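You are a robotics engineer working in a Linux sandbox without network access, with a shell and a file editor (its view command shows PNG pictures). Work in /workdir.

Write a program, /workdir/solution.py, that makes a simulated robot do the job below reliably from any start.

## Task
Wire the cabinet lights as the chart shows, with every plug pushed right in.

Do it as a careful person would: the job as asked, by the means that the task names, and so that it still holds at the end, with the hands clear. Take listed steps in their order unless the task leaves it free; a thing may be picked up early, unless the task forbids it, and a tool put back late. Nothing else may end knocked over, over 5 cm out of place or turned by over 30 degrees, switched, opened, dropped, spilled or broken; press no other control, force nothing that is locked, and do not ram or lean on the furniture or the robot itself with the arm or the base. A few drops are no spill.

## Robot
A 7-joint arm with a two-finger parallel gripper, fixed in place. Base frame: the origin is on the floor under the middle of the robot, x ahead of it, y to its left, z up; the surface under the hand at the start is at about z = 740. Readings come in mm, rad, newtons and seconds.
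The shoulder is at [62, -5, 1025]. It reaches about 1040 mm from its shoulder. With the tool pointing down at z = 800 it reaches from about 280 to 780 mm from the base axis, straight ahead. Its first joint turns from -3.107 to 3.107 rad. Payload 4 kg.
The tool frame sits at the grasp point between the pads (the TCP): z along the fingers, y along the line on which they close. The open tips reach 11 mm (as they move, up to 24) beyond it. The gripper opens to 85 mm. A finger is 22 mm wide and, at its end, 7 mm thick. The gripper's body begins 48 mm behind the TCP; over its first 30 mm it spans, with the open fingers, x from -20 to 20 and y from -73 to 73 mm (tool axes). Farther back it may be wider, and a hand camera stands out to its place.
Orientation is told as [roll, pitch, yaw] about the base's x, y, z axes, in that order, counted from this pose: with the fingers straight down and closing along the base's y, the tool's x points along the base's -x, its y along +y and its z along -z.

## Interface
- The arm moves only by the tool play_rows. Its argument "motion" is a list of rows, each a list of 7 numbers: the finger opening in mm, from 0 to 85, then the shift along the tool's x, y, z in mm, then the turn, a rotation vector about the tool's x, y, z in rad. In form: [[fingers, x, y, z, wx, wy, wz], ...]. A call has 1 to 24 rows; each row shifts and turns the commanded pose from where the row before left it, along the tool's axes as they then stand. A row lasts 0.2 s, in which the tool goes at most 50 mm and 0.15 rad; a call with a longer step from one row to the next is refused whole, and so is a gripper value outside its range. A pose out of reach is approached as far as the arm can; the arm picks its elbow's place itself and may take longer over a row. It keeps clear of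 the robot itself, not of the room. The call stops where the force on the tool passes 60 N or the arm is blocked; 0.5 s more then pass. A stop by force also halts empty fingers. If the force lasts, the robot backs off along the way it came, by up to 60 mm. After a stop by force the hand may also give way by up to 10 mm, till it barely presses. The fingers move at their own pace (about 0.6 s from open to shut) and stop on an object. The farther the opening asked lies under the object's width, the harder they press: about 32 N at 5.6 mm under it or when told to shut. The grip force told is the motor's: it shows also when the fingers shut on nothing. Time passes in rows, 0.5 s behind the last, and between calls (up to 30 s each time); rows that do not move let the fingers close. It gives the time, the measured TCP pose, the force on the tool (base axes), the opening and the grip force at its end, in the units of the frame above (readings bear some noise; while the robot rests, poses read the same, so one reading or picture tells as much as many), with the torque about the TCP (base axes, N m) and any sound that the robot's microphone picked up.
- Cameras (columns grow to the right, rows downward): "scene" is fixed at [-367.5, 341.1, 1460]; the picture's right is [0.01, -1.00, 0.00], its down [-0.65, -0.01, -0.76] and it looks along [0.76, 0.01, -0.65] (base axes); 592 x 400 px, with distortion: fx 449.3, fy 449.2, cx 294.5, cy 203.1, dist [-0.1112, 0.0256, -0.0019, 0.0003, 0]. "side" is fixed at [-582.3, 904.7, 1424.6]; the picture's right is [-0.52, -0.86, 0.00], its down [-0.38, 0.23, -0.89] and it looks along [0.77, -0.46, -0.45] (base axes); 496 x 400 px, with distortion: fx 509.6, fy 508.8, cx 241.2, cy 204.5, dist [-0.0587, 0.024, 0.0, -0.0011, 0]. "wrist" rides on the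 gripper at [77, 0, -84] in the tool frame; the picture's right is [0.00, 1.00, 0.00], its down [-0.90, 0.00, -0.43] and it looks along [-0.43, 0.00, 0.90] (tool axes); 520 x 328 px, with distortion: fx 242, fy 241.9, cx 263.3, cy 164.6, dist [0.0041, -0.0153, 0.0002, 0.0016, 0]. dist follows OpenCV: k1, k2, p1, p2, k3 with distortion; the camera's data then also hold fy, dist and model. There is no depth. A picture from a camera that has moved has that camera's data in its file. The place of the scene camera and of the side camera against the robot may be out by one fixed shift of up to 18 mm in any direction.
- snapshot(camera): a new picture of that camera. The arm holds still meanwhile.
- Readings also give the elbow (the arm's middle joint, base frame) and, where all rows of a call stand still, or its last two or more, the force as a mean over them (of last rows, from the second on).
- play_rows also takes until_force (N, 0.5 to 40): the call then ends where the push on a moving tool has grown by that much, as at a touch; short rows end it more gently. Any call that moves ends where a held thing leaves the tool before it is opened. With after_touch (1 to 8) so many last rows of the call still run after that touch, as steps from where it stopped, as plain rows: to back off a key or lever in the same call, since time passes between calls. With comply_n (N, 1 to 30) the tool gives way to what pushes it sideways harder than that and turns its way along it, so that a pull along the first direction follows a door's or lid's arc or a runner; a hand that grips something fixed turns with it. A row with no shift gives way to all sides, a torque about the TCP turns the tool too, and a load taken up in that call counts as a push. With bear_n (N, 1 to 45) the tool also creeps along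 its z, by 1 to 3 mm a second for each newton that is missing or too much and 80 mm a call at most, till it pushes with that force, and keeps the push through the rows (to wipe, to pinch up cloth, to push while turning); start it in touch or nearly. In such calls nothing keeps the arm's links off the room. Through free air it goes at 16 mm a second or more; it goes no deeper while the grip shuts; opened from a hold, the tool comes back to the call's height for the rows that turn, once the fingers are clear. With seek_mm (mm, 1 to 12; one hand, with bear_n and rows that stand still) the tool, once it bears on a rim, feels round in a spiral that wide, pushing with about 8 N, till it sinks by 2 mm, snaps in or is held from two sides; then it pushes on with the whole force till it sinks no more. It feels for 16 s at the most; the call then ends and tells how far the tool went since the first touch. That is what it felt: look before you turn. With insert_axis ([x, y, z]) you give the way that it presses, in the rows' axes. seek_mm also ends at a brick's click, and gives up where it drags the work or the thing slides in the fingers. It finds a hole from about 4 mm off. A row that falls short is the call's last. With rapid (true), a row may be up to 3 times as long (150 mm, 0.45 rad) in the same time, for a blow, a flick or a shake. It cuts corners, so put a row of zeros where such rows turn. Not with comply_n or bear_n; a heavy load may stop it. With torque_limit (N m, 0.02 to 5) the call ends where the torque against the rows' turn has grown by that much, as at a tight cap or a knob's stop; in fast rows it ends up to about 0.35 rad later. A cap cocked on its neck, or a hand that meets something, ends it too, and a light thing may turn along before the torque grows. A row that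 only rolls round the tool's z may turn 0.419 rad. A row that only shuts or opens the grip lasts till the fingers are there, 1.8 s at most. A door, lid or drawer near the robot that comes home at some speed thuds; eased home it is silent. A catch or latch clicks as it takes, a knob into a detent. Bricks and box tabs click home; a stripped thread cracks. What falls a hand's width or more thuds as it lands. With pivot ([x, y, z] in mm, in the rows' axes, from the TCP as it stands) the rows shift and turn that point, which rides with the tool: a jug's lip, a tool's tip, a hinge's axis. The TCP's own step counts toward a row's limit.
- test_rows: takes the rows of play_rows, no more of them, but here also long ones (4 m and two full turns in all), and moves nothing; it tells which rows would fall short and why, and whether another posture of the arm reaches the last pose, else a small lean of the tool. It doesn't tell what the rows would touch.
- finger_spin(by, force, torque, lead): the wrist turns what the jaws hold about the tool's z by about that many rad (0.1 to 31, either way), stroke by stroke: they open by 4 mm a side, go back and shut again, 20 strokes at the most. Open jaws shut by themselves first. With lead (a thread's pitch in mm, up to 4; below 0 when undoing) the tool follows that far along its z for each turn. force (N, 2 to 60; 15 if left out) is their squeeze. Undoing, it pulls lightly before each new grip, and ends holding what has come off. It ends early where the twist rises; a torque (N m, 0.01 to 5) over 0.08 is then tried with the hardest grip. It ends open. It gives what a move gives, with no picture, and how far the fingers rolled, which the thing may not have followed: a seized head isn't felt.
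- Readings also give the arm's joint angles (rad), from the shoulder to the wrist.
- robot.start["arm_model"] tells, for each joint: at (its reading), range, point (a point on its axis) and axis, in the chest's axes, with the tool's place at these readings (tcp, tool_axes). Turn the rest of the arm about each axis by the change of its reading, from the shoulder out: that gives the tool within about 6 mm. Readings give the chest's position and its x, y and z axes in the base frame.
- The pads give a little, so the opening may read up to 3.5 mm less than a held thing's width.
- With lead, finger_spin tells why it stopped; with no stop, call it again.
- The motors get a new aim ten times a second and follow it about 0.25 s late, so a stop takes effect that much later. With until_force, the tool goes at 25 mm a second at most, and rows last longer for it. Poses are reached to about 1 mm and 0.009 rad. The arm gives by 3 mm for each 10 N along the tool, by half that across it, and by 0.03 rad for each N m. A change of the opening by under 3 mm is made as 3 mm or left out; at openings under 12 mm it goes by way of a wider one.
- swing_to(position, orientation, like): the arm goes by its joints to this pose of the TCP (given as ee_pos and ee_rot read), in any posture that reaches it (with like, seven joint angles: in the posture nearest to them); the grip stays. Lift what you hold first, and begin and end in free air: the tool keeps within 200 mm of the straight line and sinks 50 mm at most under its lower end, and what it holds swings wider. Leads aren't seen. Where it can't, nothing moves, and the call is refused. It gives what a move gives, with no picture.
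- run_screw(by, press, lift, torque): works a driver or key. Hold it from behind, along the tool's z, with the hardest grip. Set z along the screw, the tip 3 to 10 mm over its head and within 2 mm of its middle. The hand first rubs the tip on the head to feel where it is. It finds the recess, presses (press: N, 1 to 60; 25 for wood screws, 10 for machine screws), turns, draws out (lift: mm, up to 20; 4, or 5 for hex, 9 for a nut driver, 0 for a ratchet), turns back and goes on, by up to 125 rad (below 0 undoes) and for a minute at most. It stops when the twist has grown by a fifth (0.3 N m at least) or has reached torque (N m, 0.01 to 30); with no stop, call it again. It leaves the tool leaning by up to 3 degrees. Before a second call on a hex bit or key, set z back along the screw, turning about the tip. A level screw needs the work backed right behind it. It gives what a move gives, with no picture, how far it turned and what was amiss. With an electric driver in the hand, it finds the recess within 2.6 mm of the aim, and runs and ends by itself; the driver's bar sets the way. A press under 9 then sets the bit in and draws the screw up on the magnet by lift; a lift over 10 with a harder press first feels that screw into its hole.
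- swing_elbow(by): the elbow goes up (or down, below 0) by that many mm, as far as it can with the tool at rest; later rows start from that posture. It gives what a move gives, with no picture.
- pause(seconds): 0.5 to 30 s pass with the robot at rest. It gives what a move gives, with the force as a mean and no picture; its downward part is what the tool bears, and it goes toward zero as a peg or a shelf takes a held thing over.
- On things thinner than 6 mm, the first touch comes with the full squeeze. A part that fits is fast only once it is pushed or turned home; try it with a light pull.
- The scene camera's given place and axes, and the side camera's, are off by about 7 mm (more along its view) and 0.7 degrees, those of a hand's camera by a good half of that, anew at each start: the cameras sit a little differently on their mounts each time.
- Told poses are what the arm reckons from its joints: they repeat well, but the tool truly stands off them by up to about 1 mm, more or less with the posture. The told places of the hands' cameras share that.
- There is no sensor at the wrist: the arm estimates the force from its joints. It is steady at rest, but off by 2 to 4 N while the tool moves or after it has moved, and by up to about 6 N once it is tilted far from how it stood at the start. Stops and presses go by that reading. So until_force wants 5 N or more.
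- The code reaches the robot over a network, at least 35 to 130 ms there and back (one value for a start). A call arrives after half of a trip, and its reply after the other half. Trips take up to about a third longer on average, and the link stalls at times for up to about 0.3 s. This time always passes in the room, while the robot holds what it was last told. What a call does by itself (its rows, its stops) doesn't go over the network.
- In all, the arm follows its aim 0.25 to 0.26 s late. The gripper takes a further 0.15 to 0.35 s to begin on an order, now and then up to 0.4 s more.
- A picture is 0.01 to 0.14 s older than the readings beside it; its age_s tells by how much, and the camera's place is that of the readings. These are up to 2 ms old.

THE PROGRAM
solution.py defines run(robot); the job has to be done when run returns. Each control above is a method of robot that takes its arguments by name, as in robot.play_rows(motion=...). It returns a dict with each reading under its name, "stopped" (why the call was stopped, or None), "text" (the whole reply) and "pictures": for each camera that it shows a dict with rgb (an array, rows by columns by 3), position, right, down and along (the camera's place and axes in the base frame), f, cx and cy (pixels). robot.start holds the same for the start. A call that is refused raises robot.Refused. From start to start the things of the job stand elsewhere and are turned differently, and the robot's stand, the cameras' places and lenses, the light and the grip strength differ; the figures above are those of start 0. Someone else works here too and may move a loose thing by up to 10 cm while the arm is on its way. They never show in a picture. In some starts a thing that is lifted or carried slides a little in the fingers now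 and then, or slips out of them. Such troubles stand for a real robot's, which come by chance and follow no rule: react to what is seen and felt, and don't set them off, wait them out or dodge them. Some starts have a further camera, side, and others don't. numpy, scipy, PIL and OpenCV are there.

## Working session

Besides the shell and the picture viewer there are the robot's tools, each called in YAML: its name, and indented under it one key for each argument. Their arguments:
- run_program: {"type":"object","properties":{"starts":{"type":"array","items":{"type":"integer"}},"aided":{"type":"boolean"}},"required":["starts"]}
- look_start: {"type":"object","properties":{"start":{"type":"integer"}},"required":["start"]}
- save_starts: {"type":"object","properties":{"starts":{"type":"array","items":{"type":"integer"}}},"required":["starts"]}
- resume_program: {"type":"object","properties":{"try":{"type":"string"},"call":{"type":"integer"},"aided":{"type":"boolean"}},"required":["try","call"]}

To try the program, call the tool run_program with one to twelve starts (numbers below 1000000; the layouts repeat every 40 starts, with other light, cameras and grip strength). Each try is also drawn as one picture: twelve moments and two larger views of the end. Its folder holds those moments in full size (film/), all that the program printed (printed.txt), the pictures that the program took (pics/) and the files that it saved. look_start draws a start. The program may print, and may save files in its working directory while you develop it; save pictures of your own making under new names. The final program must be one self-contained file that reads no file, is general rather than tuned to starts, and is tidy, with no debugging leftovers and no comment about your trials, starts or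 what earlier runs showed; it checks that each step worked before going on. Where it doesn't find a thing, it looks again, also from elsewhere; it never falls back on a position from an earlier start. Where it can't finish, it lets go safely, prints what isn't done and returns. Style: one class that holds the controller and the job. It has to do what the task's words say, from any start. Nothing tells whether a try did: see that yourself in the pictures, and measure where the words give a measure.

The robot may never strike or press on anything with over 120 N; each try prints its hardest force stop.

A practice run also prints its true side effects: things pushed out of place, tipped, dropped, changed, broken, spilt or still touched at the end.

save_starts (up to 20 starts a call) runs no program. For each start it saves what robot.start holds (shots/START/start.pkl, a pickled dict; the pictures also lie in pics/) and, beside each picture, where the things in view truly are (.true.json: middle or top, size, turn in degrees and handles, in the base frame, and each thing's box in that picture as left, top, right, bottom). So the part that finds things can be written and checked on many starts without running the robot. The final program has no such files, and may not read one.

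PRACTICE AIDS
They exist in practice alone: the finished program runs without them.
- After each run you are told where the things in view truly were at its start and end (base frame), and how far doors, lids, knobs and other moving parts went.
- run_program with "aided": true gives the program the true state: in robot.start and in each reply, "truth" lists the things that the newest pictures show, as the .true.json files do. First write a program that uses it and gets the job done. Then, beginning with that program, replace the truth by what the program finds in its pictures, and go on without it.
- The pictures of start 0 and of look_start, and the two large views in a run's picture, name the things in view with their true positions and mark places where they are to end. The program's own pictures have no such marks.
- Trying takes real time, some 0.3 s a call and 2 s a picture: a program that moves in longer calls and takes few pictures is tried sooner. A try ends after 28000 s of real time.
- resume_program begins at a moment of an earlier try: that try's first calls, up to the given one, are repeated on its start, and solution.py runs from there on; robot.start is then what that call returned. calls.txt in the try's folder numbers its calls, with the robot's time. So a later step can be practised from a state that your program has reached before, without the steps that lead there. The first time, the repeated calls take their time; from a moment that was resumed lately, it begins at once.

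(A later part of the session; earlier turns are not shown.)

```bash
cd /workdir && sed -n 1,520p core.py
```

```text
"""Wires the cabinet lights as the chart shows.

Units are mm, rad and N. The board frame has s along the socket faces (from the
driver's socket toward the lights), d in the direction of plugging in, and z up.
"""
import cv2
import numpy as np
from scipy.optimize import least_squares
from scipy.spatial.transform import Rotation

CHART = [("black", "driver OUT", "sensor IN"), ("grey", "sensor OUT", "splitter IN"),
         ("white", "splitter 1", "light 1"), ("white", "splitter 2", "light 2"),
         ("white", "splitter 3", "light 3")]
SOCKETS = {"driver OUT": 0, "sensor IN": 51, "sensor OUT": 87, "splitter IN": 129,
           "splitter 1": 165, "splitter 2": 201, "splitter 3": 237,
           "light 1": 286, "light 2": 347, "light 3": 408}
TABLE = 740.0
PLUG_Z, SOCKET_Z, UNIT_TOP = TABLE + 7, TABLE + 49.5, TABLE + 64
# The board, the driver, the sensor and splitter, the lights: s, d and height over the bench.
BOARD_BOXES = [(-29, 441, -1, 121, 17, 37), (-24, 24, -1, 111, 36, 65), (35, 252, -1, 56, 36, 65),
               (257, 437, -1, 84, 36, 65)]
# Places (s, d) from which the bench round the board is searched.
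SEARCH_SPOTS = [(-90, 130), (560, 130), (200, -70), (520, -50), (-110, -50), (740, 90),
                (100, 180), (340, 180), (-260, 60)]
STRIP = -85.0  # d of the free strip in front of the board, where plugs are laid down
# Along a plug, from its middle: the barrel's tip, the body's two ends, the end of the sleeve.
PLUG_TIP, PLUG_FRONT, PLUG_BACK, PLUG_TAIL = 24.0, 15.0, -13.0, -24.0
PLUG_WIDTH, GRIP_BACK, LEAD_LENGTH = 14.0, 4.0, 405.0
PLUG_SCORE, WHITE_FROM = 0.62, 0.26

UP = np.array([0.0, 0.0, 1.0])
TOOL_DOWN = np.diag([-1.0, 1.0, -1.0])
CAMERA_IN_TOOL = np.array([77.0, 0.0, -84.0])
SHOULDER = np.array([60.0, 0.0, 1025.0])
WIDE, TIPS, TRAVEL_Z = 85.0, 24.0, TABLE + 120
TOUCH, PUSH = 10.0, 40.0


class LightWiring:
    """The controller and the job."""

    class Mishap(Exception):
        """A step went wrong, and another try may do."""

    class Unfinished(Exception):
        """A part of the job can't be done."""

    def __init__(self, robot):
        self.robot = robot
        self.note(robot.start)
        self.aim, self.lean = self.tcp, np.zeros(3)
        self.lean = self.measured_lean()
        self.opening = WIDE
        self.mount_error = np.zeros(6)
        self.origin, self.heading = np.zeros(3), 0.0
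        self.spots = list(SEARCH_SPOTS)
        self.benches = []  # the latest maps of the bench, newest first
        self.loose = []  # the plugs last seen lying on the bench
        self.awkward = []  # places where a grip has failed
        self.plugged = set()
        self.held = None  # the grip on what is in the fingers
        self.free_end = None  # where the other plug of a half wired lead should lie

    # ---------------------------------------------------------------- geometry

    @staticmethod
    def way(heading):
        return np.array([np.cos(heading), np.sin(heading), 0.0])

    @staticmethod
    def wrapped(angle):
        return (angle + np.pi) % (2 * np.pi) - np.pi

    @staticmethod
    def outward(point):
        return np.arctan2(point[1], point[0] - SHOULDER[0])

    @staticmethod
    def attitude(lean):
        """Tool axes for a lean (heading, pitch, roll).

        The camera is behind, and the pitch points the fingers toward the heading.
        """
        return Rotation.from_euler("ZYX", [lean[0], -lean[1], lean[2]]).as_matrix() @ TOOL_DOWN

    def board_axes(self):
        return np.array([self.way(self.heading - np.pi / 2), self.way(self.heading), UP])

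    def from_board(self, points):
        return self.origin + np.asarray(points, float) @ self.board_axes()

    def to_board(self, points):
        return (np.asarray(points, float) - self.origin) @ self.board_axes().T

    @staticmethod
    def tip_reach(opening):
        """How far the finger tips stand beyond the TCP."""
        return np.sqrt(57.0 ** 2 - (opening / 2 - 6) ** 2) - 33

    @staticmethod
    def in_reach(tcp, axes):
        return 300 < np.linalg.norm(tcp - 309.5 * axes[:, 2] - SHOULDER) < 714

    # ------------------------------------------------------------------ motion

    def note(self, reply):
        self.reply = reply
        self.tcp = np.array(reply["ee_pos"], float)
        self.axes = Rotation.from_euler("xyz", reply["ee_rot"]).as_matrix() @ TOOL_DOWN
        self.force = np.array(reply.get("mean force", reply["ft_force"]), float)
        return reply

    def measured_lean(self):
        heading, pitch, roll = Rotation.from_matrix(self.axes @ TOOL_DOWN).as_euler("ZYX")
        return np.array([self.lean[0] + self.wrapped(heading - self.lean[0]), -pitch, roll])

    def wrist_turn(self, point, heading):
        """About where joint 7 stands with the flipped wrist at that point and heading."""
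        return self.wrapped(heading - self.outward(point) - 0.6)

    def rows_to(self, goal, lean, step):
        """Rows along a straight line, turning the way on which joint 7 has room."""
        turn = lean - self.lean
        rough = (self.wrist_turn(goal, lean[0]) - self.wrist_turn(self.aim, self.lean[0])
                 + self.wrapped(self.outward(goal) - self.outward(self.aim)))
        turn[0] = rough + self.wrapped(turn[0] - rough)
        n = int(max(np.linalg.norm(goal - self.aim) / step, abs(turn).sum() / 0.14)) + 1
        poses = [(self.aim + t * (goal - self.aim), self.lean + t * turn)
                 for t in np.linspace(0, 1, n + 1)]
        rows = []
        for (start, before), (end, after) in zip(poses, poses[1:]):
            axes = self.attitude(before)
            spin = Rotation.from_matrix(axes.T @ self.attitude(after)).as_rotvec()
            rows.append([float(x) for x in (self.opening, *(axes.T @ (end - start)), *spin)])
        return rows, poses[1:]

    def move(self, goal, lean=None, opening=None, step=40.0, **options):
        """Goes straight to a pose; tells whether the tool got there."""
        lean = self.lean if lean is None else np.array(lean, float)
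        self.opening = self.opening if opening is None else opening
        rows, poses = self.rows_to(np.array(goal, float), lean, step)
        for first in range(0, len(rows), 24):
            reply = self.note(self.robot.play_rows(motion=rows[first:first + 24], **options))
            self.aim, self.lean = poses[first:first + 24][-1]
            off, turned = self.tcp - self.aim, self.measured_lean() - self.lean
            pressing = np.linalg.norm(self.force) > 8
            if reply["stopped"] or (not pressing and (np.linalg.norm(off) > 8
                                                      or abs(turned).max() > 0.06)):
                self.aim, self.lean = self.tcp, self.measured_lean()
                return False
            if not pressing:
                self.aim, self.lean = self.aim + 0.4 * off, self.lean + 0.4 * turned
        return True

    def swing(self, goal, lean):
        """Goes by the joints to a posture with the wrist flipped, where joint 7 has room."""
        azimuth = np.arctan2(goal[1], goal[0])
        like = [azimuth - 0.3, 0.6, -0.45, 1.3, 0.35 - np.pi, -1.3, 0.0]
        angles = Rotation.from_matrix(self.attitude(lean) @ TOOL_DOWN).as_euler("xyz")
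        try:
            self.note(self.robot.swing_to(position=[float(x) for x in goal],
                                          orientation=[float(x) for x in angles],
                                          like=[float(x) for x in like]))
        except self.robot.Refused:
            return False
        self.aim, self.lean = self.tcp, self.measured_lean()
        return not self.reply["stopped"] and np.linalg.norm(self.tcp - goal) < 5

    def rise(self, z=TRAVEL_Z):
        if self.aim[2] < z - 5:
            self.move([*self.aim[:2], z], step=25)

    def travel(self, goal, lean, opening):
        """Takes the empty hand to a pose, over the top of the board."""
        self.rise()
        above = np.array([*goal[:2], max(goal[2], TRAVEL_Z)])
        for _ in range(2):
            if self.move(above, lean, opening) and self.reply["joint angles"][5] < 0:
                return goal[2] >= TRAVEL_Z or self.move(goal, lean, step=25)
            self.log("posture", self.reply["joint angles"], self.reply["stopped"], (self.tcp - above).round())
            self.move([*(0.85 * self.aim[:2]), TABLE + 330])
            rest = self.from_board([205, -50, TABLE + 350])
            self.swing(rest, (self.outward(rest), 0, 0))
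        return False

    # ----------------------------------------------------------------- cameras

    def look(self, camera="wrist"):
        picture = dict(self.robot.snapshot(camera=camera)["pictures"][camera])
        if camera != "wrist":
            return picture
        picture["hand"] = (self.tcp, self.axes, self.reply["opening"])
        return self.corrected(picture, self.mount_error)

    def view_pose(self, target, height, heading):
        """A pose from which the wrist camera sees the target, clear of the fingers."""
        swerve = self.wrapped(self.outward(target) - heading)
        for effort in np.arange(0, 1.01, 0.05):
            lean = (heading + swerve * min(1, 2 * effort), 0.7 * effort, 0)
            camera = target - height * np.tan(0.3 + 0.8 * lean[1]) * self.way(lean[0])
            camera[2] = TABLE + height
            tcp = camera - self.attitude(lean) @ CAMERA_IN_TOOL
            if self.in_reach(tcp, self.attitude(lean)):
                return tcp, lean
        tcp = SHOULDER + 430 * self.way(self.outward(target))
        tcp[2] = TABLE + height - 84
        return tcp, (self.outward(target), 0, 0)

    @staticmethod
    def corrected(picture, error):
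        """The picture with its camera shifted and turned in the camera's own axes."""
        axes = np.array([picture["right"], picture["down"], picture["along"]]).T
        right, down, along = (axes @ Rotation.from_rotvec(error[3:]).as_matrix()).T
        return dict(picture, position=picture["position"] + axes @ error[:3],
                    right=right, down=down, along=along)

    @staticmethod
    def project(picture, points):
        """Pixels of points in the base frame; far outside the picture if out of view."""
        offset = np.asarray(points, float) - picture["position"]
        depth = np.maximum(offset @ picture["along"], 1e-3)
        x, y = offset @ picture["right"] / depth, offset @ picture["down"] / depth
        k1, k2, p1, p2, k3 = picture.get("dist", np.zeros(5))
        square = x * x + y * y
        r2 = np.minimum(square, 2.2)
        gain = 1 + k1 * r2 + k2 * r2 ** 2 + k3 * r2 ** 3
        u = picture["f"] * (x * gain + 2 * p1 * x * y + p2 * (r2 + 2 * x * x)) + picture["cx"]
        v = (picture.get("fy", picture["f"]) * (y * gain + p1 * (r2 + 2 * y * y) + 2 * p2 * x * y)
             + picture["cy"])
        return np.where((square < 6)[..., None], np.stack([u, v], -1), -999.0)

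    def free_view(self, picture, margin=4.0):
        """1 where the fingers don't cover the picture."""
        free = np.ones(picture["rgb"].shape[:2], np.uint8)
        if "hand" in picture:
            tcp, axes, opening = picture["hand"]
            tip, y = self.tip_reach(opening), opening / 2
            pieces = [(11, y, y + 14, tip - 42, tip), (15, y - 3, y + 32, tip - 54, tip - 36),
                      (18, y - 14, 80, tip - 64, tip - 50)]
            for half, inner, outer, top, bottom in pieces:
                for side in (-1, 1):
                    corners = [(a, side * b, c) for a in (-half - margin, half + margin)
                               for b in (inner - margin, outer + margin)
                               for c in (top, bottom + margin)]
                    pixels = self.project(picture, tcp + np.array(corners) @ axes.T)
                    cv2.fillConvexPoly(free, cv2.convexHull(pixels.astype(np.int32)), 0)
        return free

    def sample(self, picture, points, image=None):
        """The picture's colours (or another image's values) at a grid of points."""
        image = picture["rgb"] if image is None else image
        pixels = self.project(picture, points).astype(np.float32)
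        return cv2.remap(image.astype(np.float32), pixels[..., 0], pixels[..., 1], cv2.INTER_LINEAR)

    @staticmethod
    def grid(first, second, third):
        """Points with columns along the first coordinate and rows along the other that varies."""
        a, b, c = np.meshgrid(first, second, third, indexing="ij")
        points = np.stack([a, b, c], -1)
        return np.swapaxes(points.reshape(len(first), -1, 3), 0, 1)

    # ------------------------------------------------------- finding the board

    @staticmethod
    def tones(rgb):
        """Log brightness and warmth of colours."""
        rgb = rgb + 8.0
        return np.log(rgb.mean(-1)), (rgb[..., 0] - rgb[..., 2]) / rgb.sum(-1)

    @staticmethod
    def board_pattern(s, d):
        """Brightness and warmth of the board's top, as seen from above."""
        tone = np.full(s.shape + (2,), (-0.35, 0.2), np.float32)
        tone[(s > -28) & (s < 441) & (d > 0) & (d < 120)] = (-0.9, 0.3)
        tone[(abs(s) < 23) & (d > 0) & (d < 110)] = (-1.5, 0.0)
        tone[(abs(s - 69) < 33) & (d > 0) & (d < 55)] = (-0.55, -0.04)
        tone[(abs(s - 183) < 68) & (d > 0) & (d < 46)] = (0.0, 0.0)
        for light in (286, 347, 408):
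            radius = np.hypot(s - light, d - 55)
            tone[(radius < 28) | ((abs(s - light) < 13) & (d > 0) & (d < 55))] = (-0.35, 0.0)
            tone[radius < 23] = (0.0, 0.04)
        return tone

    def match_board(self, picture, centre, span, headings, cell):
        """The best (score, origin, heading) of the board within span of a centre."""
        xs, ys = (np.arange(c - span - 260, c + span + 260, cell) for c in centre[:2])
        tones = self.tones(self.sample(picture, self.grid(xs, ys, [UNIT_TOP])))
        n = int(260 / cell)
        y, x = np.mgrid[-n:n + 1, -n:n + 1] * cell
        best = (-1.0, np.zeros(3), 0.0)
        for heading in headings:
            s = x * np.sin(heading) - y * np.cos(heading) + 205
            d = x * np.cos(heading) + y * np.sin(heading) + 55
            mask = ((s > -35) & (s < 448) & (d > -8) & (d < 112)).astype(np.float32)
            pattern, score = self.board_pattern(s, d), 0
            for k, (tone, noise) in enumerate(zip(tones, (0.1, 0.02))):
                weight = (pattern[..., k] - pattern[..., k][mask > 0].mean()) * mask
                spread = (cv2.filter2D(tone * tone, -1, mask)
                          - cv2.filter2D(tone, -1, mask) ** 2 / mask.sum())
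                score = score + (cv2.filter2D(tone, -1, weight / np.linalg.norm(weight))
                                 / np.sqrt(np.maximum(spread, 0) + mask.sum() * noise ** 2) / 2)
            row, column = np.unravel_index(score.argmax(), score.shape)
            if score.max() > best[0]:
                origin = (np.array([xs[column], ys[row], 0.0]) - 55 * self.way(heading)
                          - 205 * self.way(heading - np.pi / 2))
                best = (float(score.max()), origin, heading)
        return best

    def find_board(self):
        """Finds the board roughly with the fixed cameras, then from above with the wrist's."""
        headings = np.radians(np.arange(-90, 91, 3))
        pictures = self.robot.start["pictures"]
        fixed = [name for name in pictures if name != "wrist"]
        for azimuth in (None, -0.6, 0.0, 0.6, 1.2):
            if azimuth is not None:
                self.swing(400 * self.way(azimuth) + 1120 * UP, (azimuth, 0, 0))
                pictures = {name: self.look(name) for name in fixed + ["wrist"]}
            score = 0
            for name in sorted(pictures, key=lambda name: name == "wrist"):
                if score < 0.6:
                    match = self.match_board(pictures[name], (300, 0), 600, headings, 4.0)
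                    if match[0] > score:
                        score, self.origin, self.heading = match
            if score < 0.45:
                continue
            lean = (self.heading, 0, 0)
            if not any(self.swing(self.from_board([s, -50, 1090]), lean) for s in (205, 100, 300)):
                continue
            self.move(self.from_board([205, -10, 1000]), lean, WIDE)
            near = self.heading + np.radians(np.arange(-6, 6.1, 0.75))
            score, self.origin, self.heading = self.match_board(
                self.look(), self.from_board([205, 55, 0]), 100, near, 2.0)
            if score > 0.55:
                return
        raise self.Unfinished("the board with the lights was not found")

    def find_hole(self, picture, s, span, free):
        """The pixel of the socket's hole near s, or None where it doesn't show."""
        cell = 0.25
        steps = np.arange(-span - 5, span + 5 + cell / 2, cell)
        points = self.from_board(self.grid(s + steps, [0.0], SOCKET_Z + steps))
        light = np.log(self.sample(picture, points).mean(-1) + 8)
        y, x = np.mgrid[-20:21, -20:21] * cell
        radius, sector = np.hypot(x, y), np.floor(np.arctan2(y, x) / (np.pi / 3)) % 6
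        rim = (radius > 3.1) & (radius < 4.0)

        def mean(mask):
            return cv2.filter2D(light, -1, (mask / mask.sum()).astype(np.float32))

        middle = mean(radius < 2.6)
        weakest = np.min([mean(rim & (sector == k)) for k in range(6)], 0) - middle
        response = cv2.GaussianBlur(mean(rim) - middle, (0, 0), 1.5)
        weakest[:20], weakest[-20:], weakest[:, :20], weakest[:, -20:] = -1, -1, -1, -1
        row, column = np.unravel_index(weakest.argmax(), weakest.shape)
        window = np.s_[row - 6:row + 7, column - 6:column + 7]
        around = points[row - 18:row + 19, column - 18:column + 19]
        if weakest.max() < 0.12 or self.sample(picture, around, free).min() < 0.99:
            return None
        weight = np.maximum(response[window] - 0.8 * response[window].max(), 0)
        centre = (points[window] * weight[..., None]).sum((0, 1)) / weight.sum()
        return self.project(picture, centre)

    def fit_sockets(self, pictures, span):
        """Fits the board's pose and the wrist camera's mounting error to the holes seen."""
        sightings = []
        for picture in pictures:
            true = self.corrected(picture, self.mount_error)
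            free = self.free_view(true)
            for s in SOCKETS.values():
                sight = self.to_board(true["position"]) - (s, 0, SOCKET_Z)
                if -sight[1] > 0.45 * np.linalg.norm(sight) and np.linalg.norm(sight) < 260:
                    pixel = self.find_hole(true, s, span, free)
                    if pixel is not None:
                        sightings.append((picture, s, pixel))

        def misses(x):
            self.origin, self.heading = np.array([x[0], x[1], 0.0]), x[2]
            off = [self.project(self.corrected(picture, x[3:]), self.from_board([s, 0, SOCKET_Z]))
                   - pixel for picture, s, pixel in sightings]
            return np.concatenate([np.ravel(off), x[3:6] / 8, x[6:] / 0.015])

        start = np.r_[self.origin[:2], self.heading, self.mount_error]
        if len(sightings) < 12:
            return 0
        fit = least_squares(misses, start, loss="soft_l1", x_scale="jac")
        off = np.linalg.norm(misses(fit.x)[:-6].reshape(-1, 2), axis=1)
        self.mount_error = fit.x[3:]
        self.log("fit", len(off), np.round(np.percentile(off, [50, 90, 100]), 2), fit.x.round(3))
        return int((off < 3).sum())

    def measure_board(self):
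        """Looks at the sockets from several sides, which also calibrates the wrist camera."""
        views = [(25, -45, 105, 0.0, 0.25), (50, -40, 105, -0.8, 0.2), (183, -45, 115, 0.0, -0.1),
                 (219, -45, 100, 0.0, 0.25), (350, -40, 105, 0.8, 0.2), (378, -45, 105, 0.0, 0.25)]
        pictures = []
        for shift in (0, 25):
            self.mount_error = np.zeros(6)
            for s, d, height, turn, pitch in views:
                if self.move(self.from_board([s + shift, d, TABLE + height]),
                             (self.heading + turn, pitch, 0)):
                    pictures.append(self.look())
            if self.fit_sockets(pictures, 10) and self.fit_sockets(pictures, 3) >= 16:
                return
        raise self.Unfinished("the sockets were not found")

    # ------------------------------------------------------- finding the leads

    def obstacles(self):
        """Boxes round the board, its units and the plugs that are in."""
        return BOARD_BOXES + [(SOCKETS[name] - 8, SOCKETS[name] + 8, -41, 0, 41, 58)
                              for name in self.plugged]

    def shadow(self, picture, boxes):
        """1 where these boxes cover the picture."""
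        covered = np.zeros(picture["rgb"].shape[:2], np.uint8)
        for s0, s1, d0, d1, z0, z1 in boxes:
            corners = [(s, d, TABLE + z) for s in (s0, s1) for d in (d0, d1) for z in (z0, z1)]
            s = np.linspace(0, 1, 9)[:, None, None]
            points = self.from_board(corners)
            pixels = self.project(picture, points[:4] * s + points[4:] * (1 - s)).reshape(-1, 2)
            pixels = pixels[pixels[:, 0] != -999]
            if len(pixels) > 2:
                cv2.fillConvexPoly(covered, cv2.convexHull(pixels.astype(np.int32)), 1)
        return covered

    def bench_map(self, picture, level=PLUG_Z):
        """The bench from above at the plugs' height, in 1 mm cells of the base frame.

        'dark' is near 1 on black leads, 'pale' on grey and white ones, and both are near 0 on
        wood. 'light' is the log brightness against the wood's, and 'seen' tells where the bench
        shows at all.
        """
        height = picture["position"][2] - level
        centre = picture["position"] + picture["along"] * height
        span = min(1.45 * height, 430)
        xs, ys = (np.arange(round(c - span), c + span) for c in centre[:2])
        points = self.grid(xs, ys, [level])
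        boxes = self.obstacles() if level == PLUG_Z else BOARD_BOXES
        clear = self.free_view(picture, 1.5) & (1 - self.shadow(picture, boxes))
        seen = self.sample(picture, points, clear) > 0.99
        seen &= np.linalg.norm(points - picture["position"], axis=-1) < 2.1 * height
        rgb = self.sample(picture, points) + 8
        warm, light = np.log(rgb[..., 0] / rgb[..., 2]), np.log(rgb.mean(-1))
        wood = seen & (warm > np.percentile(warm[seen], 85) - 0.15)
        weight = (wood & (warm < np.median(warm[wood]) + 0.15)).astype(np.float32)

        def local(values):
            return ((cv2.blur(values * weight, (71, 71)) + 0.02 * np.median(values[wood]))
                    / (cv2.blur(weight, (71, 71)) + 0.02))

        light, cold = light - local(light), local(warm) - warm
        dark = (np.clip((-light - 0.22) / 0.22, 0, 1)
                * np.clip((cold - 0.35 * light - 0.12) / 0.12, 0, 1))
        pale = np.clip((cold - 0.03) / 0.25, 0, 1) * np.clip((light + 0.5) / 0.2, 0, 1)
        return {"corner": np.array([xs[0], ys[0]]), "camera": picture["position"], "level": level,
                "dark": dark * seen, "pale": pale * seen, "light": light,
                "seen": seen.astype(np.float32)}

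    @staticmethod
    def at(bench, layer, points):
        """A layer of the bench map at points of the base frame."""
        cells = (np.asarray(points)[..., :2] - bench["corner"]).astype(np.float32)
        flat = cells.reshape(1, -1, 2)
        values = cv2.remap(bench[layer], flat[..., 0], flat[..., 1], cv2.INTER_LINEAR)
        return values.reshape(cells.shape[:-1])

    @staticmethod
    def plug_outline(along, across, smear=(0.0, 0.0), with_barrel=False):
        """Distance outside a plug's outline; smear is how far its top seems shifted."""
        half, x = (PLUG_FRONT - PLUG_BACK) / 2, along - (PLUG_FRONT + PLUG_BACK) / 2
        normal = np.array([-smear[1], smear[0]]) / (np.hypot(*smear) + 1e-6)
        body = np.maximum(np.maximum(abs(x) - half - 0.9 * abs(smear[0]),
                                     abs(across) - 7 - 0.9 * abs(smear[1])),
                          abs(x * normal[0] + across * normal[1])
                          - half * abs(normal[0]) - 7 * abs(normal[1]))
        radius = np.interp(along, [PLUG_TAIL - 1, PLUG_TAIL, PLUG_BACK], [2.0, 2.8, 4.0])
        cord = np.maximum(abs(across) - radius * np.hypot(1, smear[1] / 7), along)
        barrel = np.maximum(abs(across) - 2.4 * np.hypot(1, smear[1] / 7),
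                            abs(along - PLUG_FRONT) - (PLUG_TIP - PLUG_FRONT))
        return np.min([body, cord, barrel if with_barrel else body], 0)

    def fit_plug(self, bench, layer, x, y, heading):
        """Fits a plug's outline to a layer of the bench map, from a first guess."""
        along, across = np.mgrid[-32:29, -17:18].astype(float)
        first = np.array([x, y, bench["level"]])
        points = (first + along[..., None] * self.way(heading)
                  + across[..., None] * self.way(heading + np.pi / 2))
        cover, seen = self.at(bench, layer, points), self.at(bench, "seen", points) > 0.99
        sight = first - bench["camera"]
        slant, blur = 7 * sight / -sight[2], 0.35 + np.linalg.norm(sight) / 600

        def model(pose):
            ways = np.array([self.way(pose[2]), self.way(pose[2] + np.pi / 2)])
            local = (points - (pose[0], pose[1], first[2])) @ ways.T
            outside = self.plug_outline(local[..., 0], local[..., 1], ways @ slant, layer == "pale")
            return local, outside, 1 / (1 + np.exp(outside / blur)) - cover

        fit = least_squares(lambda pose: model(pose)[2][seen], (x, y, heading), x_scale=(1, 1, 0.05),
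                            loss="soft_l1", f_scale=0.3, max_nfev=12, ftol=1e-3)
        local, outside, misfit = model(fit.x)
        along, across = local[..., 0], local[..., 1]
        core = (outside < -2.5) & (along > PLUG_BACK) & (along < PLUG_FRONT)
        rim = (outside > 1.5) & (outside < 4.5) & seen & (along > PLUG_TAIL)
        parts = [rim & (along > PLUG_BACK) & (across > 0), rim & (along > PLUG_BACK) & (across < 0),
                 rim & (along < PLUG_BACK), rim & (along > PLUG_FRONT)]
        tail = (outside < -0.7) & (along < PLUG_BACK - 4) & (along > PLUG_TAIL) & seen
        if not core.any() or seen[core].mean() < 0.85 or min(map(np.sum, parts + [tail])) < 10:
            return None
        at, heading = np.array([fit.x[0], fit.x[1], first[2]]), fit.x[2]
        rays = np.array([self.way(heading + turn) for turn in np.arange(-1, 1.01, 0.1)])
        behind = at + PLUG_TAIL * self.way(heading) - np.arange(4, 20)[:, None, None] * rays
        cord = (self.at(bench, layer, behind) + 0.5 * (1 - self.at(bench, "seen", behind))).mean(0)
        wood = 1 - np.maximum(cover, 0.7 * (self.at(bench, "dark", points)
                                            + self.at(bench, "pale", points)))
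        score = (cover[core & seen].mean() ** 2 * np.mean([wood[part].mean() for part in parts])
                 * (0.5 + 0.5 * cover[tail].mean()) * min(1, 0.5 + cord.max()))
        light = np.percentile(self.at(bench, "light", points[core & seen] + slant * (1, 1, 0)), 60)
        return {"at": at, "heading": heading, "score": score, "light": light,
                "misfit": np.mean(misfit[seen & (outside < 4.5)] ** 2),
                "colour": "black" if layer == "dark" else "white" if light > WHITE_FROM else "grey"}
```

```bash
cd /workdir && sed -n 520,990p core.py
```

```text
                "colour": "black" if layer == "dark" else "white" if light > WHITE_FROM else "grey"}

    def find_plugs(self, bench):
        """The plugs that lie on the bench in this map."""
        y, x = np.mgrid[-17:18, -17:18] * 2.0
        headings, kernels = np.radians(np.arange(0, 360, 10)), []
        for heading in headings:
            along = x * np.cos(heading) + y * np.sin(heading)
            outside = self.plug_outline(along, y * np.cos(heading) - x * np.sin(heading))
            inside, rim = (outside < 0) & (along > -28), (outside > 3) & (outside < 8) & (along > -28)
            kernels.append((inside / inside.sum() - rim / rim.sum()).astype(np.float32))
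        found = []
        for layer in ("dark", "pale"):
            cover = cv2.resize(bench[layer], None, fx=0.5, fy=0.5, interpolation=cv2.INTER_AREA)
            responses = [cv2.filter2D(cover, -1, kernel) for kernel in kernels]
            best, which = np.max(responses, 0), np.argmax(responses, 0)
            rows, columns = np.nonzero((best > 0.42) & (best == cv2.dilate(best, np.ones((7, 7)))))
            for i in np.argsort(-best[rows, columns])[:16]:
                x, y = bench["corner"] + (2 * columns[i] + 0.5, 2 * rows[i] + 0.5)
                heading = headings[which[rows[i], columns[i]]]
                found += [self.fit_plug(bench, layer, x, y, heading + turn) for turn in (0, np.pi)]
        plugs = []
        for plug in sorted(filter(None, found), key=lambda plug: 3 * plug["misfit"] - plug["score"]):
            if plug["score"] > PLUG_SCORE and all(
                    np.linalg.norm(plug["at"] - other["at"]) > 12 for other in plugs):
                plugs.append(plug)
        return plugs

    def find_cords(self, bench, colour):
        """Straight stretches of cord of a colour with free bench on both sides."""
        layer = "dark" if colour == "black" else "pale"
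        cover, taken = bench[layer], bench["dark"] + bench["pale"] + 1 - bench["seen"]
        y, x = np.mgrid[-22:23, -22:23]
        headings, responses = np.radians(np.arange(0, 180, 10)), []
        for heading in headings:
            along = abs(x * np.cos(heading) + y * np.sin(heading))
            across = abs(y * np.cos(heading) - x * np.sin(heading))
            cord, sides = (along < 13) & (across < 1.2), (along < 13) & (across > 5) & (across < 17)
            responses.append(cv2.filter2D(cover, -1, (cord / cord.sum()).astype(np.float32))
                             - 3 * cv2.filter2D(taken, -1, (sides / sides.sum()).astype(np.float32)))
        best, which = np.max(responses, 0), np.argmax(responses, 0)
        rows, columns = np.nonzero((best > 0.55) & (best == cv2.dilate(best, np.ones((13, 13)))))
        cords = []
        for row, column in zip(rows, columns):
            at, heading = np.r_[bench["corner"] + (column, row), PLUG_Z], headings[which[row, column]]
            at += (at - bench["camera"]) * 5 / (bench["camera"][2] - PLUG_Z)
            light = bench["light"][row - 1:row + 2, column - 1:column + 2].mean()
            if layer == "dark" or (light > 0.7 * WHITE_FROM) == (colour == "white"):
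                cords.append({"at": at, "heading": heading, "score": min(best[row, column], 1)})
        return cords

    def survey(self):
        """Maps the bench under the hand; gives the plugs that lie there."""
        bench = self.bench_map(self.look())
        plugs = self.find_plugs(bench)
        for plug in self.loose[:]:
            ends = plug["at"] + np.outer([-28, 0, 24], self.way(plug["heading"]))
            if (self.at(bench, "seen", ends).min() > 0.99
                    or any(np.linalg.norm(plug["at"] - new["at"]) < 14 for new in plugs)):
                self.loose = [other for other in self.loose if other is not plug]
        self.loose += plugs
        self.benches = [bench] + self.benches[:7]
        self.log("survey", self.to_board(self.tcp).round(), [(p["colour"][0], *self.to_board(p["at"])[:2].round().tolist(), round(float(np.degrees(self.wrapped(p["heading"] - self.heading)))), round(float(p["score"]), 2)) for p in plugs])
        return plugs

    def survey_at(self, target, height):
        self.travel(*self.view_pose(np.array(target), height, self.heading), WIDE)
        return self.survey()

    def clutter(self, points):
        """How much of these points is taken up, by the newest map that shows each."""
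        taken = np.full(points.shape[:-1], 0.1)
        for bench in self.benches[::-1]:
            seen = self.at(bench, "seen", points) > 0.99
            taken[seen] = (self.at(bench, "dark", points) + self.at(bench, "pale", points))[seen]
        return taken.mean()

    # -------------------------------------------------------- choosing a grip

    def hand_points(self, opening):
        """Points on the outside of the fingers and the camera, in the tool frame."""
        heights = np.r_[0:48:3.5, 50:111:6]
        knots = [0, 7, 42, 47, 55, 65, 75, 90, 110]
        deep = np.interp(heights, knots, [11, 11, 12, 14, 14, 20, 20, 20, 20])
        wide = np.interp(heights, knots, np.array([7, 13.5, 13.5, 26, 29, 37, 46, 63, 73])
                         + opening * np.array([0.5, 0.5, 0.5, 0.5, 0.6, 0.5, 0.37, 0, 0]))
        points = [(a * x, b * y, TIPS - h) for h, x, y in zip(heights, deep, wide)
                  for a in (-1, 0, 1) for b in np.linspace(-1, 1, 9)]
        points += [(x, y, TIPS - 106) for x in (65, 85, 105) for y in range(-45, 46, 15)]
        return np.array(points)

    def clearance(self, points, plugs):
        """The least distance of points from the board and from plugs, coming from above."""
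        def distance(local, low, high):
            return np.linalg.norm(np.maximum(np.maximum(low - local, local - high), 0), axis=1).min()

        local = self.to_board(points)
        gaps = [distance(local, np.array([s0, d0, 0]), np.array([s1, d1, TABLE + top]))
                for s0, s1, d0, d1, _, top in self.obstacles()]
        for plug in plugs:
            axes = np.array([self.way(plug["heading"]), self.way(plug["heading"] + np.pi / 2), UP])
            gaps.append(2 + distance((points - plug["at"]) @ axes.T, np.array([-19, -7, -99]),
                                     np.array([21, 7, 7])))
        return min(gaps)

    def plan_grip(self, thing):
        """The most upright grip on a plug or a stretch of cord that is clear and in reach."""
        at, is_plug = thing["at"], "colour" in thing
        heading = thing["heading"]
        if not is_plug and np.cos(heading - self.outward(at)) < 0:
            heading += np.pi
        way, across = self.way(heading), self.way(heading + np.pi / 2)
        others = [plug for plug in self.loose if np.linalg.norm(plug["at"] - at) > 12]
        if abs(self.wrist_turn(at, heading)) > 2.6 or (
                is_plug and self.clearance(at + np.outer([PLUG_TIP, -28], way), []) < 1):
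            return None
        leans = sorted(((pitch, roll) for pitch in np.arange(-0.3, 0.61, 0.1).round(1)
                        for roll in (0, -0.1, 0.1, -0.2, 0.2, -0.3, 0.3)),
                       key=lambda lean: abs(lean[0]) + 3.5 * abs(lean[1]) + 0.3 * (lean[0] < 0))
        for pitch, roll in leans:
            lean = np.array([heading, pitch, roll])
            axes = self.attitude(lean)
            for opening in (30, 23) if is_plug else (16,):
                sunk = 11 * abs(np.sin(pitch)) + (opening / 2 + 7) * abs(np.sin(roll))
                tips = at - is_plug * GRIP_BACK * way
                tips[2] = TABLE + (max(3, 1.5 + sunk) if is_plug else 0.5 + sunk)
                tcp = tips - TIPS * axes[:, 2]
                if not (self.in_reach(tcp, axes) and self.in_reach(tcp + 95 * UP, axes)):
                    break
                gap = self.clearance(tcp + self.hand_points(opening) @ axes.T, others)
                if gap < 4:
                    continue
                ready = is_plug and roll == 0 and 0 <= pitch <= 0.3
                under = np.array([tips + a * way + b * across for a in range(-12, 13, 2)
                                  for b in (-20, -17, -14, -11, 11, 14, 17, 20)])
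                cost = (abs(pitch) + 3.5 * abs(roll) + (not ready) + 2 * (1 - thing["score"])
                        + 2 / gap + 0.2 * (opening == 23) + 3 * self.clutter(under)
                        + 2 * sum(np.linalg.norm(place - at) < 20 for place in self.awkward))
                return {"thing": thing, "tcp": tcp, "lean": lean, "opening": opening,
                        "ready": ready, "cost": cost, "gap": gap}
        return None

    def best_grip(self, things):
        return min(filter(None, map(self.plan_grip, things)), key=lambda grip: grip["cost"],
                   default=None)

    def cord_grip(self, colour):
        """A grip on a loose lead's cord in the newest map, best a little behind a plug."""
        loops_end = max([SOCKETS[name] + 90 for name in self.plugged], default=-np.inf)
        plugs = [plug["at"] for plug in self.loose if plug["colour"] == colour]
        grips = []
        for cord in self.find_cords(self.benches[0], colour):
            s, d, _ = self.to_board(cord["at"])
            apart = min([np.linalg.norm(cord["at"] - at) for at in plugs], default=200)
            if apart > 45 and (colour != "white" or d > 0 or not 60 < s < loops_end):
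                grip = self.plan_grip(cord)
                if grip:
                    grips.append(dict(grip, cost=grip["cost"] + apart / 150))
        return min(grips, key=lambda grip: grip["cost"], default=None)

    # ---------------------------------------------------------- taking a lead

    def grasp(self, grip):
        """Goes down on a plug or cord and shuts the fingers on it."""
        thing = grip["thing"]
        self.awkward.append(thing["at"])
        self.log("grasp", thing.get("colour"), self.to_board(thing["at"]).round(), grip["lean"].round(2), grip["opening"], round(grip["gap"], 1), round(float(grip["cost"]), 2))
        if not self.move(grip["tcp"] + 66 * UP, grip["lean"], grip["opening"], step=4):
            raise self.Mishap("the hand didn't get over the lead")
        self.move(grip["tcp"], grip["lean"], step=5, until_force=TOUCH)
        if self.tcp[2] > grip["tcp"][2] + 3.5:
            raise self.Mishap("the fingers met something on the way down")
        self.shut(grip, thing["at"])
        self.awkward.pop()
        self.loose = [plug for plug in self.loose if plug is not thing]

    def shut(self, grip, at):
        """Shuts the fingers and notes where the thing lies in them."""
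        self.move(self.aim, opening=0)
        self.held = dict(grip, offset=self.axes.T @ (at - self.tcp), width=self.reply["opening"])
        least, most = (12, 15.6) if "colour" in grip["thing"] else (1, 5)
        self.log("shut", self.reply["opening"], self.held["offset"].round(1), self.force.round(1))
        if not least < self.reply["opening"] < most:
            self.held = None
            raise self.Mishap("the fingers didn't shut on the lead as expected")

    def take(self, grip, colour):
        """Looks again from just above, and takes the plug or cord as it then lies."""
        thing = grip["thing"]
        self.awkward.append(thing["at"])
        if not self.travel(grip["tcp"] + 75 * UP, grip["lean"], 56):
            raise self.Mishap("the lead is out of reach")
        things = [plug for plug in self.survey() if plug["colour"] == colour]
        if "colour" not in thing:
            things = self.find_cords(self.benches[0], colour)
        self.awkward.pop()
        grip = self.best_grip([new for new in things if np.linalg.norm(new["at"] - thing["at"]) < 20
                               and abs(np.sin(new["heading"] - thing["heading"])) < 0.4])
        if grip is None:
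            self.awkward.append(thing["at"])
            raise self.Mishap("the lead doesn't lie as it was seen")
        self.grasp(dict(grip, colour=colour))

    def choose_grip(self, colour, plugs):
        """The best grip on a lead of a colour, looking closer at the plugs if none is good."""
        plugs = [plug for plug in plugs if plug["colour"] == colour]
        grip = self.best_grip(plugs)
        for plug in plugs:
            if grip is None or grip["cost"] > 2.5:
                closer = self.survey_at(plug["at"] + 25 * self.way(self.heading), 220)
                grip = self.best_grip([new for new in closer if new["colour"] == colour]) or grip
        for plug in plugs:
            if grip is None or grip["cost"] > 2.5:
                self.survey_at(plug["at"] - 70 * self.way(plug["heading"]), 260)
                grip = self.cord_grip(colour) or grip
        return grip

    def take_lead(self, colour):
        """Searches for a loose lead of a colour, and takes it by a plug or else by its cord."""
        known = [plug for plug in self.loose if plug["colour"] == colour]
        while known:
            best = self.best_grip(known)
            at = (best["thing"] if best else known[-1])["at"]
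            known = [plug for plug in known if np.linalg.norm(plug["at"] - at) > 100]
            grip = self.choose_grip(colour, self.survey_at(at + 40 * self.way(self.heading), 280))
            if grip:
                return self.take(grip, colour)
        for by_cord in (False, True):
            for spot in self.spots[:]:
                self.spots.append(self.spots.pop(0))
                plugs = self.survey_at(self.from_board([*spot, TABLE]), 260 if by_cord else 300)
                grip = self.cord_grip(colour) if by_cord else self.choose_grip(colour, plugs)
                if grip:
                    return self.take(grip, colour)
        raise self.Unfinished(f"no {colour} lead that can be taken was found")

    def take_free_end(self, colour):
        """Takes the other plug of the half wired lead, if it lies plainly where expected."""
        if self.free_end is None:
            return False
        for shift in (0, 70, -70):
            plugs = self.survey_at(self.free_end + shift * self.board_axes()[0], 240)
            plugs = [plug for plug in plugs if plug["colour"] == colour and (
                colour != "white" or np.linalg.norm(plug["at"] - self.free_end) < 110)]
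            if plugs:
                grip = self.best_grip(plugs)
                if len(plugs) > 1 or grip is None or not grip["ready"] or grip["cost"] > 2.5:
                    return False
                self.take(grip, colour)
                return True
        return False

    # --------------------------------------------------------------- carrying

    def carry(self, goal, lean=None, step=25.0, **options):
        """Moves with a lead in the fingers."""
        arrived = self.move(goal, lean, step=step, **options)
        if self.reply["opening"] < 0.6 * self.held["width"]:
            self.held, self.free_end = None, self.from_board([*self.to_board(self.tcp)[:2], PLUG_Z])
            raise self.Mishap("the lead slipped out of the fingers")
        if not arrived:
            raise self.Mishap(f"the lead couldn't be carried on ({self.reply['stopped']})")

    def hanging_pose(self, point):
        """A pose in which the held lead hangs with its free end at a point, if in reach."""
        heading = self.outward(point)
        for pitch in np.arange(0, 0.91, 0.05):
            lean = np.array([heading, pitch, 0])
            tips = point + (55 - 35 * pitch) * self.way(heading) + LEAD_LENGTH * UP
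            tcp = tips - 20 * self.attitude(lean)[:, 2]
            if self.in_reach(tcp, self.attitude(lean)):
                break
        return tcp, lean

    def free_spot(self, socket):
        """The clearest place in the strip to the right of a socket, for a plug to lie in."""
        y, x = np.mgrid[-50:51:2, -50:51:2]
        patch = np.stack([x, y, 0 * x], -1)[np.hypot(x, y) < 50]
        loops_end = max([SOCKETS[name] + 110 for name in self.plugged], default=0)

        def cost(spot):
            point = self.from_board(spot)
            near = sum(np.linalg.norm(plug["at"] - point) < 130 for plug in self.loose)
            return (10 * self.clutter(point + patch) + 0.5 * near + abs(spot[1] - STRIP) / 200
                    + abs(spot[0] - SOCKETS[socket] - 240) / 500 + max(0, loops_end - spot[0]) / 100)

        return self.from_board(min(([SOCKETS[socket] + along, STRIP + d, PLUG_Z]
                                    for along in range(140, 301, 20) for d in (0, 15)), key=cost))

    def lay_out(self, socket):
        """Lifts the held lead clear and brings it to a socket, laying its free end in the open."""
        s, d, _ = self.to_board(self.tcp)
        if d > -20:
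            s, d = np.clip(s, 520, 600) if s > 205 else np.clip(s, -160, -100), -20
        self.carry(self.aim + 95 * UP, until_force=TOUCH)
        self.carry(*self.hanging_pose(self.from_board([s, max(d, STRIP), TABLE + 55])),
                   until_force=TOUCH)
        self.loose = [plug for plug in self.loose if plug["colour"] != self.held["colour"]
                      or np.linalg.norm(plug["at"] - self.held["thing"]["at"]) > 55]
        self.free_end = self.free_spot(socket)
        self.log("spot", self.to_board(self.free_end).round())
        self.carry(*self.hanging_pose(self.free_end + 48 * UP), step=20)
        self.carry(*self.hanging_pose(self.free_end + 5 * UP), step=5)
        self.carry(self.from_board([SOCKETS[socket], -75, TABLE + 105]),
                   (self.heading, np.clip(self.held["lean"][1], 0, 0.3), 0))

    def put_down(self):
        """Lays what is held on the bench in front of the board, and takes the hand clear."""
        if self.held is not None:
            s, d, _ = self.to_board(self.tcp)
            if -80 < s < 500 or d < STRIP:
                d = STRIP
            self.rise()
            lean = (self.heading, np.clip(self.lean[1], 0, 0.4), 0)
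            self.move(self.from_board([s, d, TRAVEL_Z]), lean, step=10, until_force=TOUCH)
            self.move([*self.aim[:2], TABLE + 36], step=10, until_force=TOUCH)
            if self.plugged:
                self.free_end = np.array([*self.tcp[:2], PLUG_Z])
            self.held = None
        self.move(self.aim, opening=max(self.opening, 24))
        self.rise()

    # ---------------------------------------------------------------- plugging

    def socket_pose(self, socket, d, lift=0.0):
        """The pose that has the held plug's middle at d on the socket's axis."""
        lean = (self.heading, self.held["lean"][1], 0)
        offset = self.held["offset"] * (1, 0, 1)
        return self.from_board([SOCKETS[socket], d, SOCKET_Z + lift]) - self.attitude(lean) @ offset, lean

    def push(self, socket, lift=0.0):
        """Pushes the held plug in; tells whether it snapped, and how far out it seems to be."""
        self.move(*self.socket_pose(socket, 26, lift), step=2.6, until_force=PUSH)
        out = -PLUG_FRONT - self.to_board(self.tcp + self.axes @ self.held["offset"])[1]
        self.log("push", socket, lift, self.reply.get("heard"), round(out, 1), (self.to_board(self.tcp + self.axes @ self.held["offset"]) - (SOCKETS[socket], 0, SOCKET_Z)).round(1), (self.board_axes() @ self.force).round(), self.reply["opening"], np.round(self.reply["joint angles"], 1))
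        return "snap" in str(self.reply.get("heard")), out

    def let_go(self):
        self.held = None
        self.move(self.aim, opening=24)
        self.move(self.aim + 35 * UP, step=12)

    def insert(self, socket):
        """Brings the held plug to a socket and pushes it home."""
        self.carry(*self.socket_pose(socket, -60, 45))
        for lift in (0, 3.5, -3.5):
            self.carry(*self.socket_pose(socket, -35, lift), step=12)
            snapped, out = self.push(socket, lift)
            if snapped or out < 6:
                self.let_go()
                if not snapped and not self.make_sure(socket):
                    self.free_end = self.from_board([SOCKETS[socket], -50, PLUG_Z])
                    raise self.Mishap("the plug didn't stay in")
                self.plugged.add(socket)
                return
            self.carry(*self.socket_pose(socket, -35, lift), step=6)
        raise self.Mishap("the plug didn't find the socket")

    def plug_gap(self, bench, socket):
        """How far a socket's plug stands out from home; None if there is no plug."""
        layer = "dark" if socket in CHART[0] else "pale"
        d, across = np.mgrid[-52:-4:0.5, -13:13.1:0.5]
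        points = self.from_board(np.stack([SOCKETS[socket] + across, d, 0 * d + SOCKET_Z], -1))
        cover, seen = self.at(bench, layer, points), self.at(bench, "seen", points) > 0.99
        sight = self.board_axes() @ (points[48, 26] - bench["camera"])
        smear = 7 * sight[1::-1] / -sight[2]
        gaps, misfits = np.arange(-3, 10, 0.25), []
        for gap in gaps:
            outside = self.plug_outline(d + PLUG_FRONT + gap, across, smear)
            misfits.append(np.mean((1 / (1 + np.exp(outside / 0.6)) - cover)[seen] ** 2))
        body = seen & (d > -26) & (abs(across) < 5)
        self.log("gap", socket, gaps[np.argmin(misfits)], round(min(misfits), 3), round(float(cover[body].mean()), 2), body.sum())
        return gaps[np.argmin(misfits)] if body.sum() > 100 and cover[body].mean() > 0.7 else None

    def view_sockets(self, s):
        self.travel(self.from_board([s, 10, TABLE + 135]), (self.heading, 0, 0), WIDE)
        return self.bench_map(self.look(), SOCKET_Z)

    def grip_in_socket(self, socket, gap=0.0):
        """Takes hold of a plug that is in a socket."""
        lean = np.array([self.heading, 0, 0])
        at = self.from_board([SOCKETS[socket], -PLUG_FRONT - gap, SOCKET_Z])
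        tcp = at - GRIP_BACK * self.way(self.heading) + (TIPS - 4) * UP
        if not (self.travel(tcp + 45 * UP, lean, 24)
                and self.move(tcp, lean, step=5, until_force=TOUCH)):
            raise self.Mishap("the fingers didn't get round the plug")
        self.shut({"thing": {"colour": None, "at": at}, "colour": None, "lean": lean, "ready": True}, at)

    def make_sure(self, socket):
        """Looks at a socket's plug, and presses it home if it stands out. False if none is in."""
        for _ in range(3):
            gap = self.plug_gap(self.view_sockets(SOCKETS[socket]), socket)
            if gap is None:
                return False
            if gap < 1.8:
                return True
            self.grip_in_socket(socket, gap)
            snapped, out = self.push(socket)
            self.let_go()
            if snapped or out > gap - 0.7:
                return True
        return True

    def unplug(self, socket):
        """Pulls a plug out of its socket and keeps it in the fingers."""
        self.grip_in_socket(socket)
        self.plugged.discard(socket)
        self.carry(*self.socket_pose(socket, -65), step=4)

    # ------------------------------------------------------------------ the job

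    def connect(self, colour, first, second):
        """Wires one lead between two sockets, trying again after a mishap."""
        self.free_end, self.awkward = None, []
        for _ in range(8):
            taken = self.plugged & {first, second}
            if len(taken) == 2:
                return
            try:
                if taken == {first} and self.take_free_end(colour):
                    self.carry(self.aim + 70 * UP)
                    self.insert(second)
                    continue
                if taken:
                    self.unplug(*taken)
                else:
                    self.take_lead(colour)
                self.lay_out(first)
                if self.held["ready"]:
                    self.insert(first)
                else:
                    self.put_down()
                    self.survey_at(self.from_board([SOCKETS[first] + 220, STRIP, TABLE]), 300)
            except self.Mishap as mishap:
                print(f"{colour} lead: {mishap}")
                self.put_down()
        if not {first, second} <= self.plugged:
            raise self.Unfinished(f"the {colour} lead couldn't be plugged in")

    def inspect(self):
        """Looks along the row of plugs, and sees to those that don't look home."""
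        names = list(SOCKETS)
        for group in (names[:3], names[3:7], names[7:]):
            bench = self.view_sockets(np.mean([SOCKETS[name] for name in group]))
            for name in self.plugged & set(group):
                gap = self.plug_gap(bench, name)
                if (gap is None or gap >= 1.8) and not self.make_sure(name):
                    self.plugged.discard(name)

    def work(self):
        try:
            self.find_board()
            self.measure_board()
            for _ in range(3):
                for line in CHART:
                    self.connect(*line)
                self.inspect()
                if len(self.plugged) == len(SOCKETS):
                    break
        except (self.Unfinished, self.Mishap, self.robot.Refused) as trouble:
            print(f"Stopped: {trouble}")
            self.put_down()
        self.rise(TABLE + 220)
        for colour, first, second in CHART:
            if not {first, second} <= self.plugged:
                print(f"Not done: {colour} lead from {first} to {second}")

    def log(self, *words):
        pass
```

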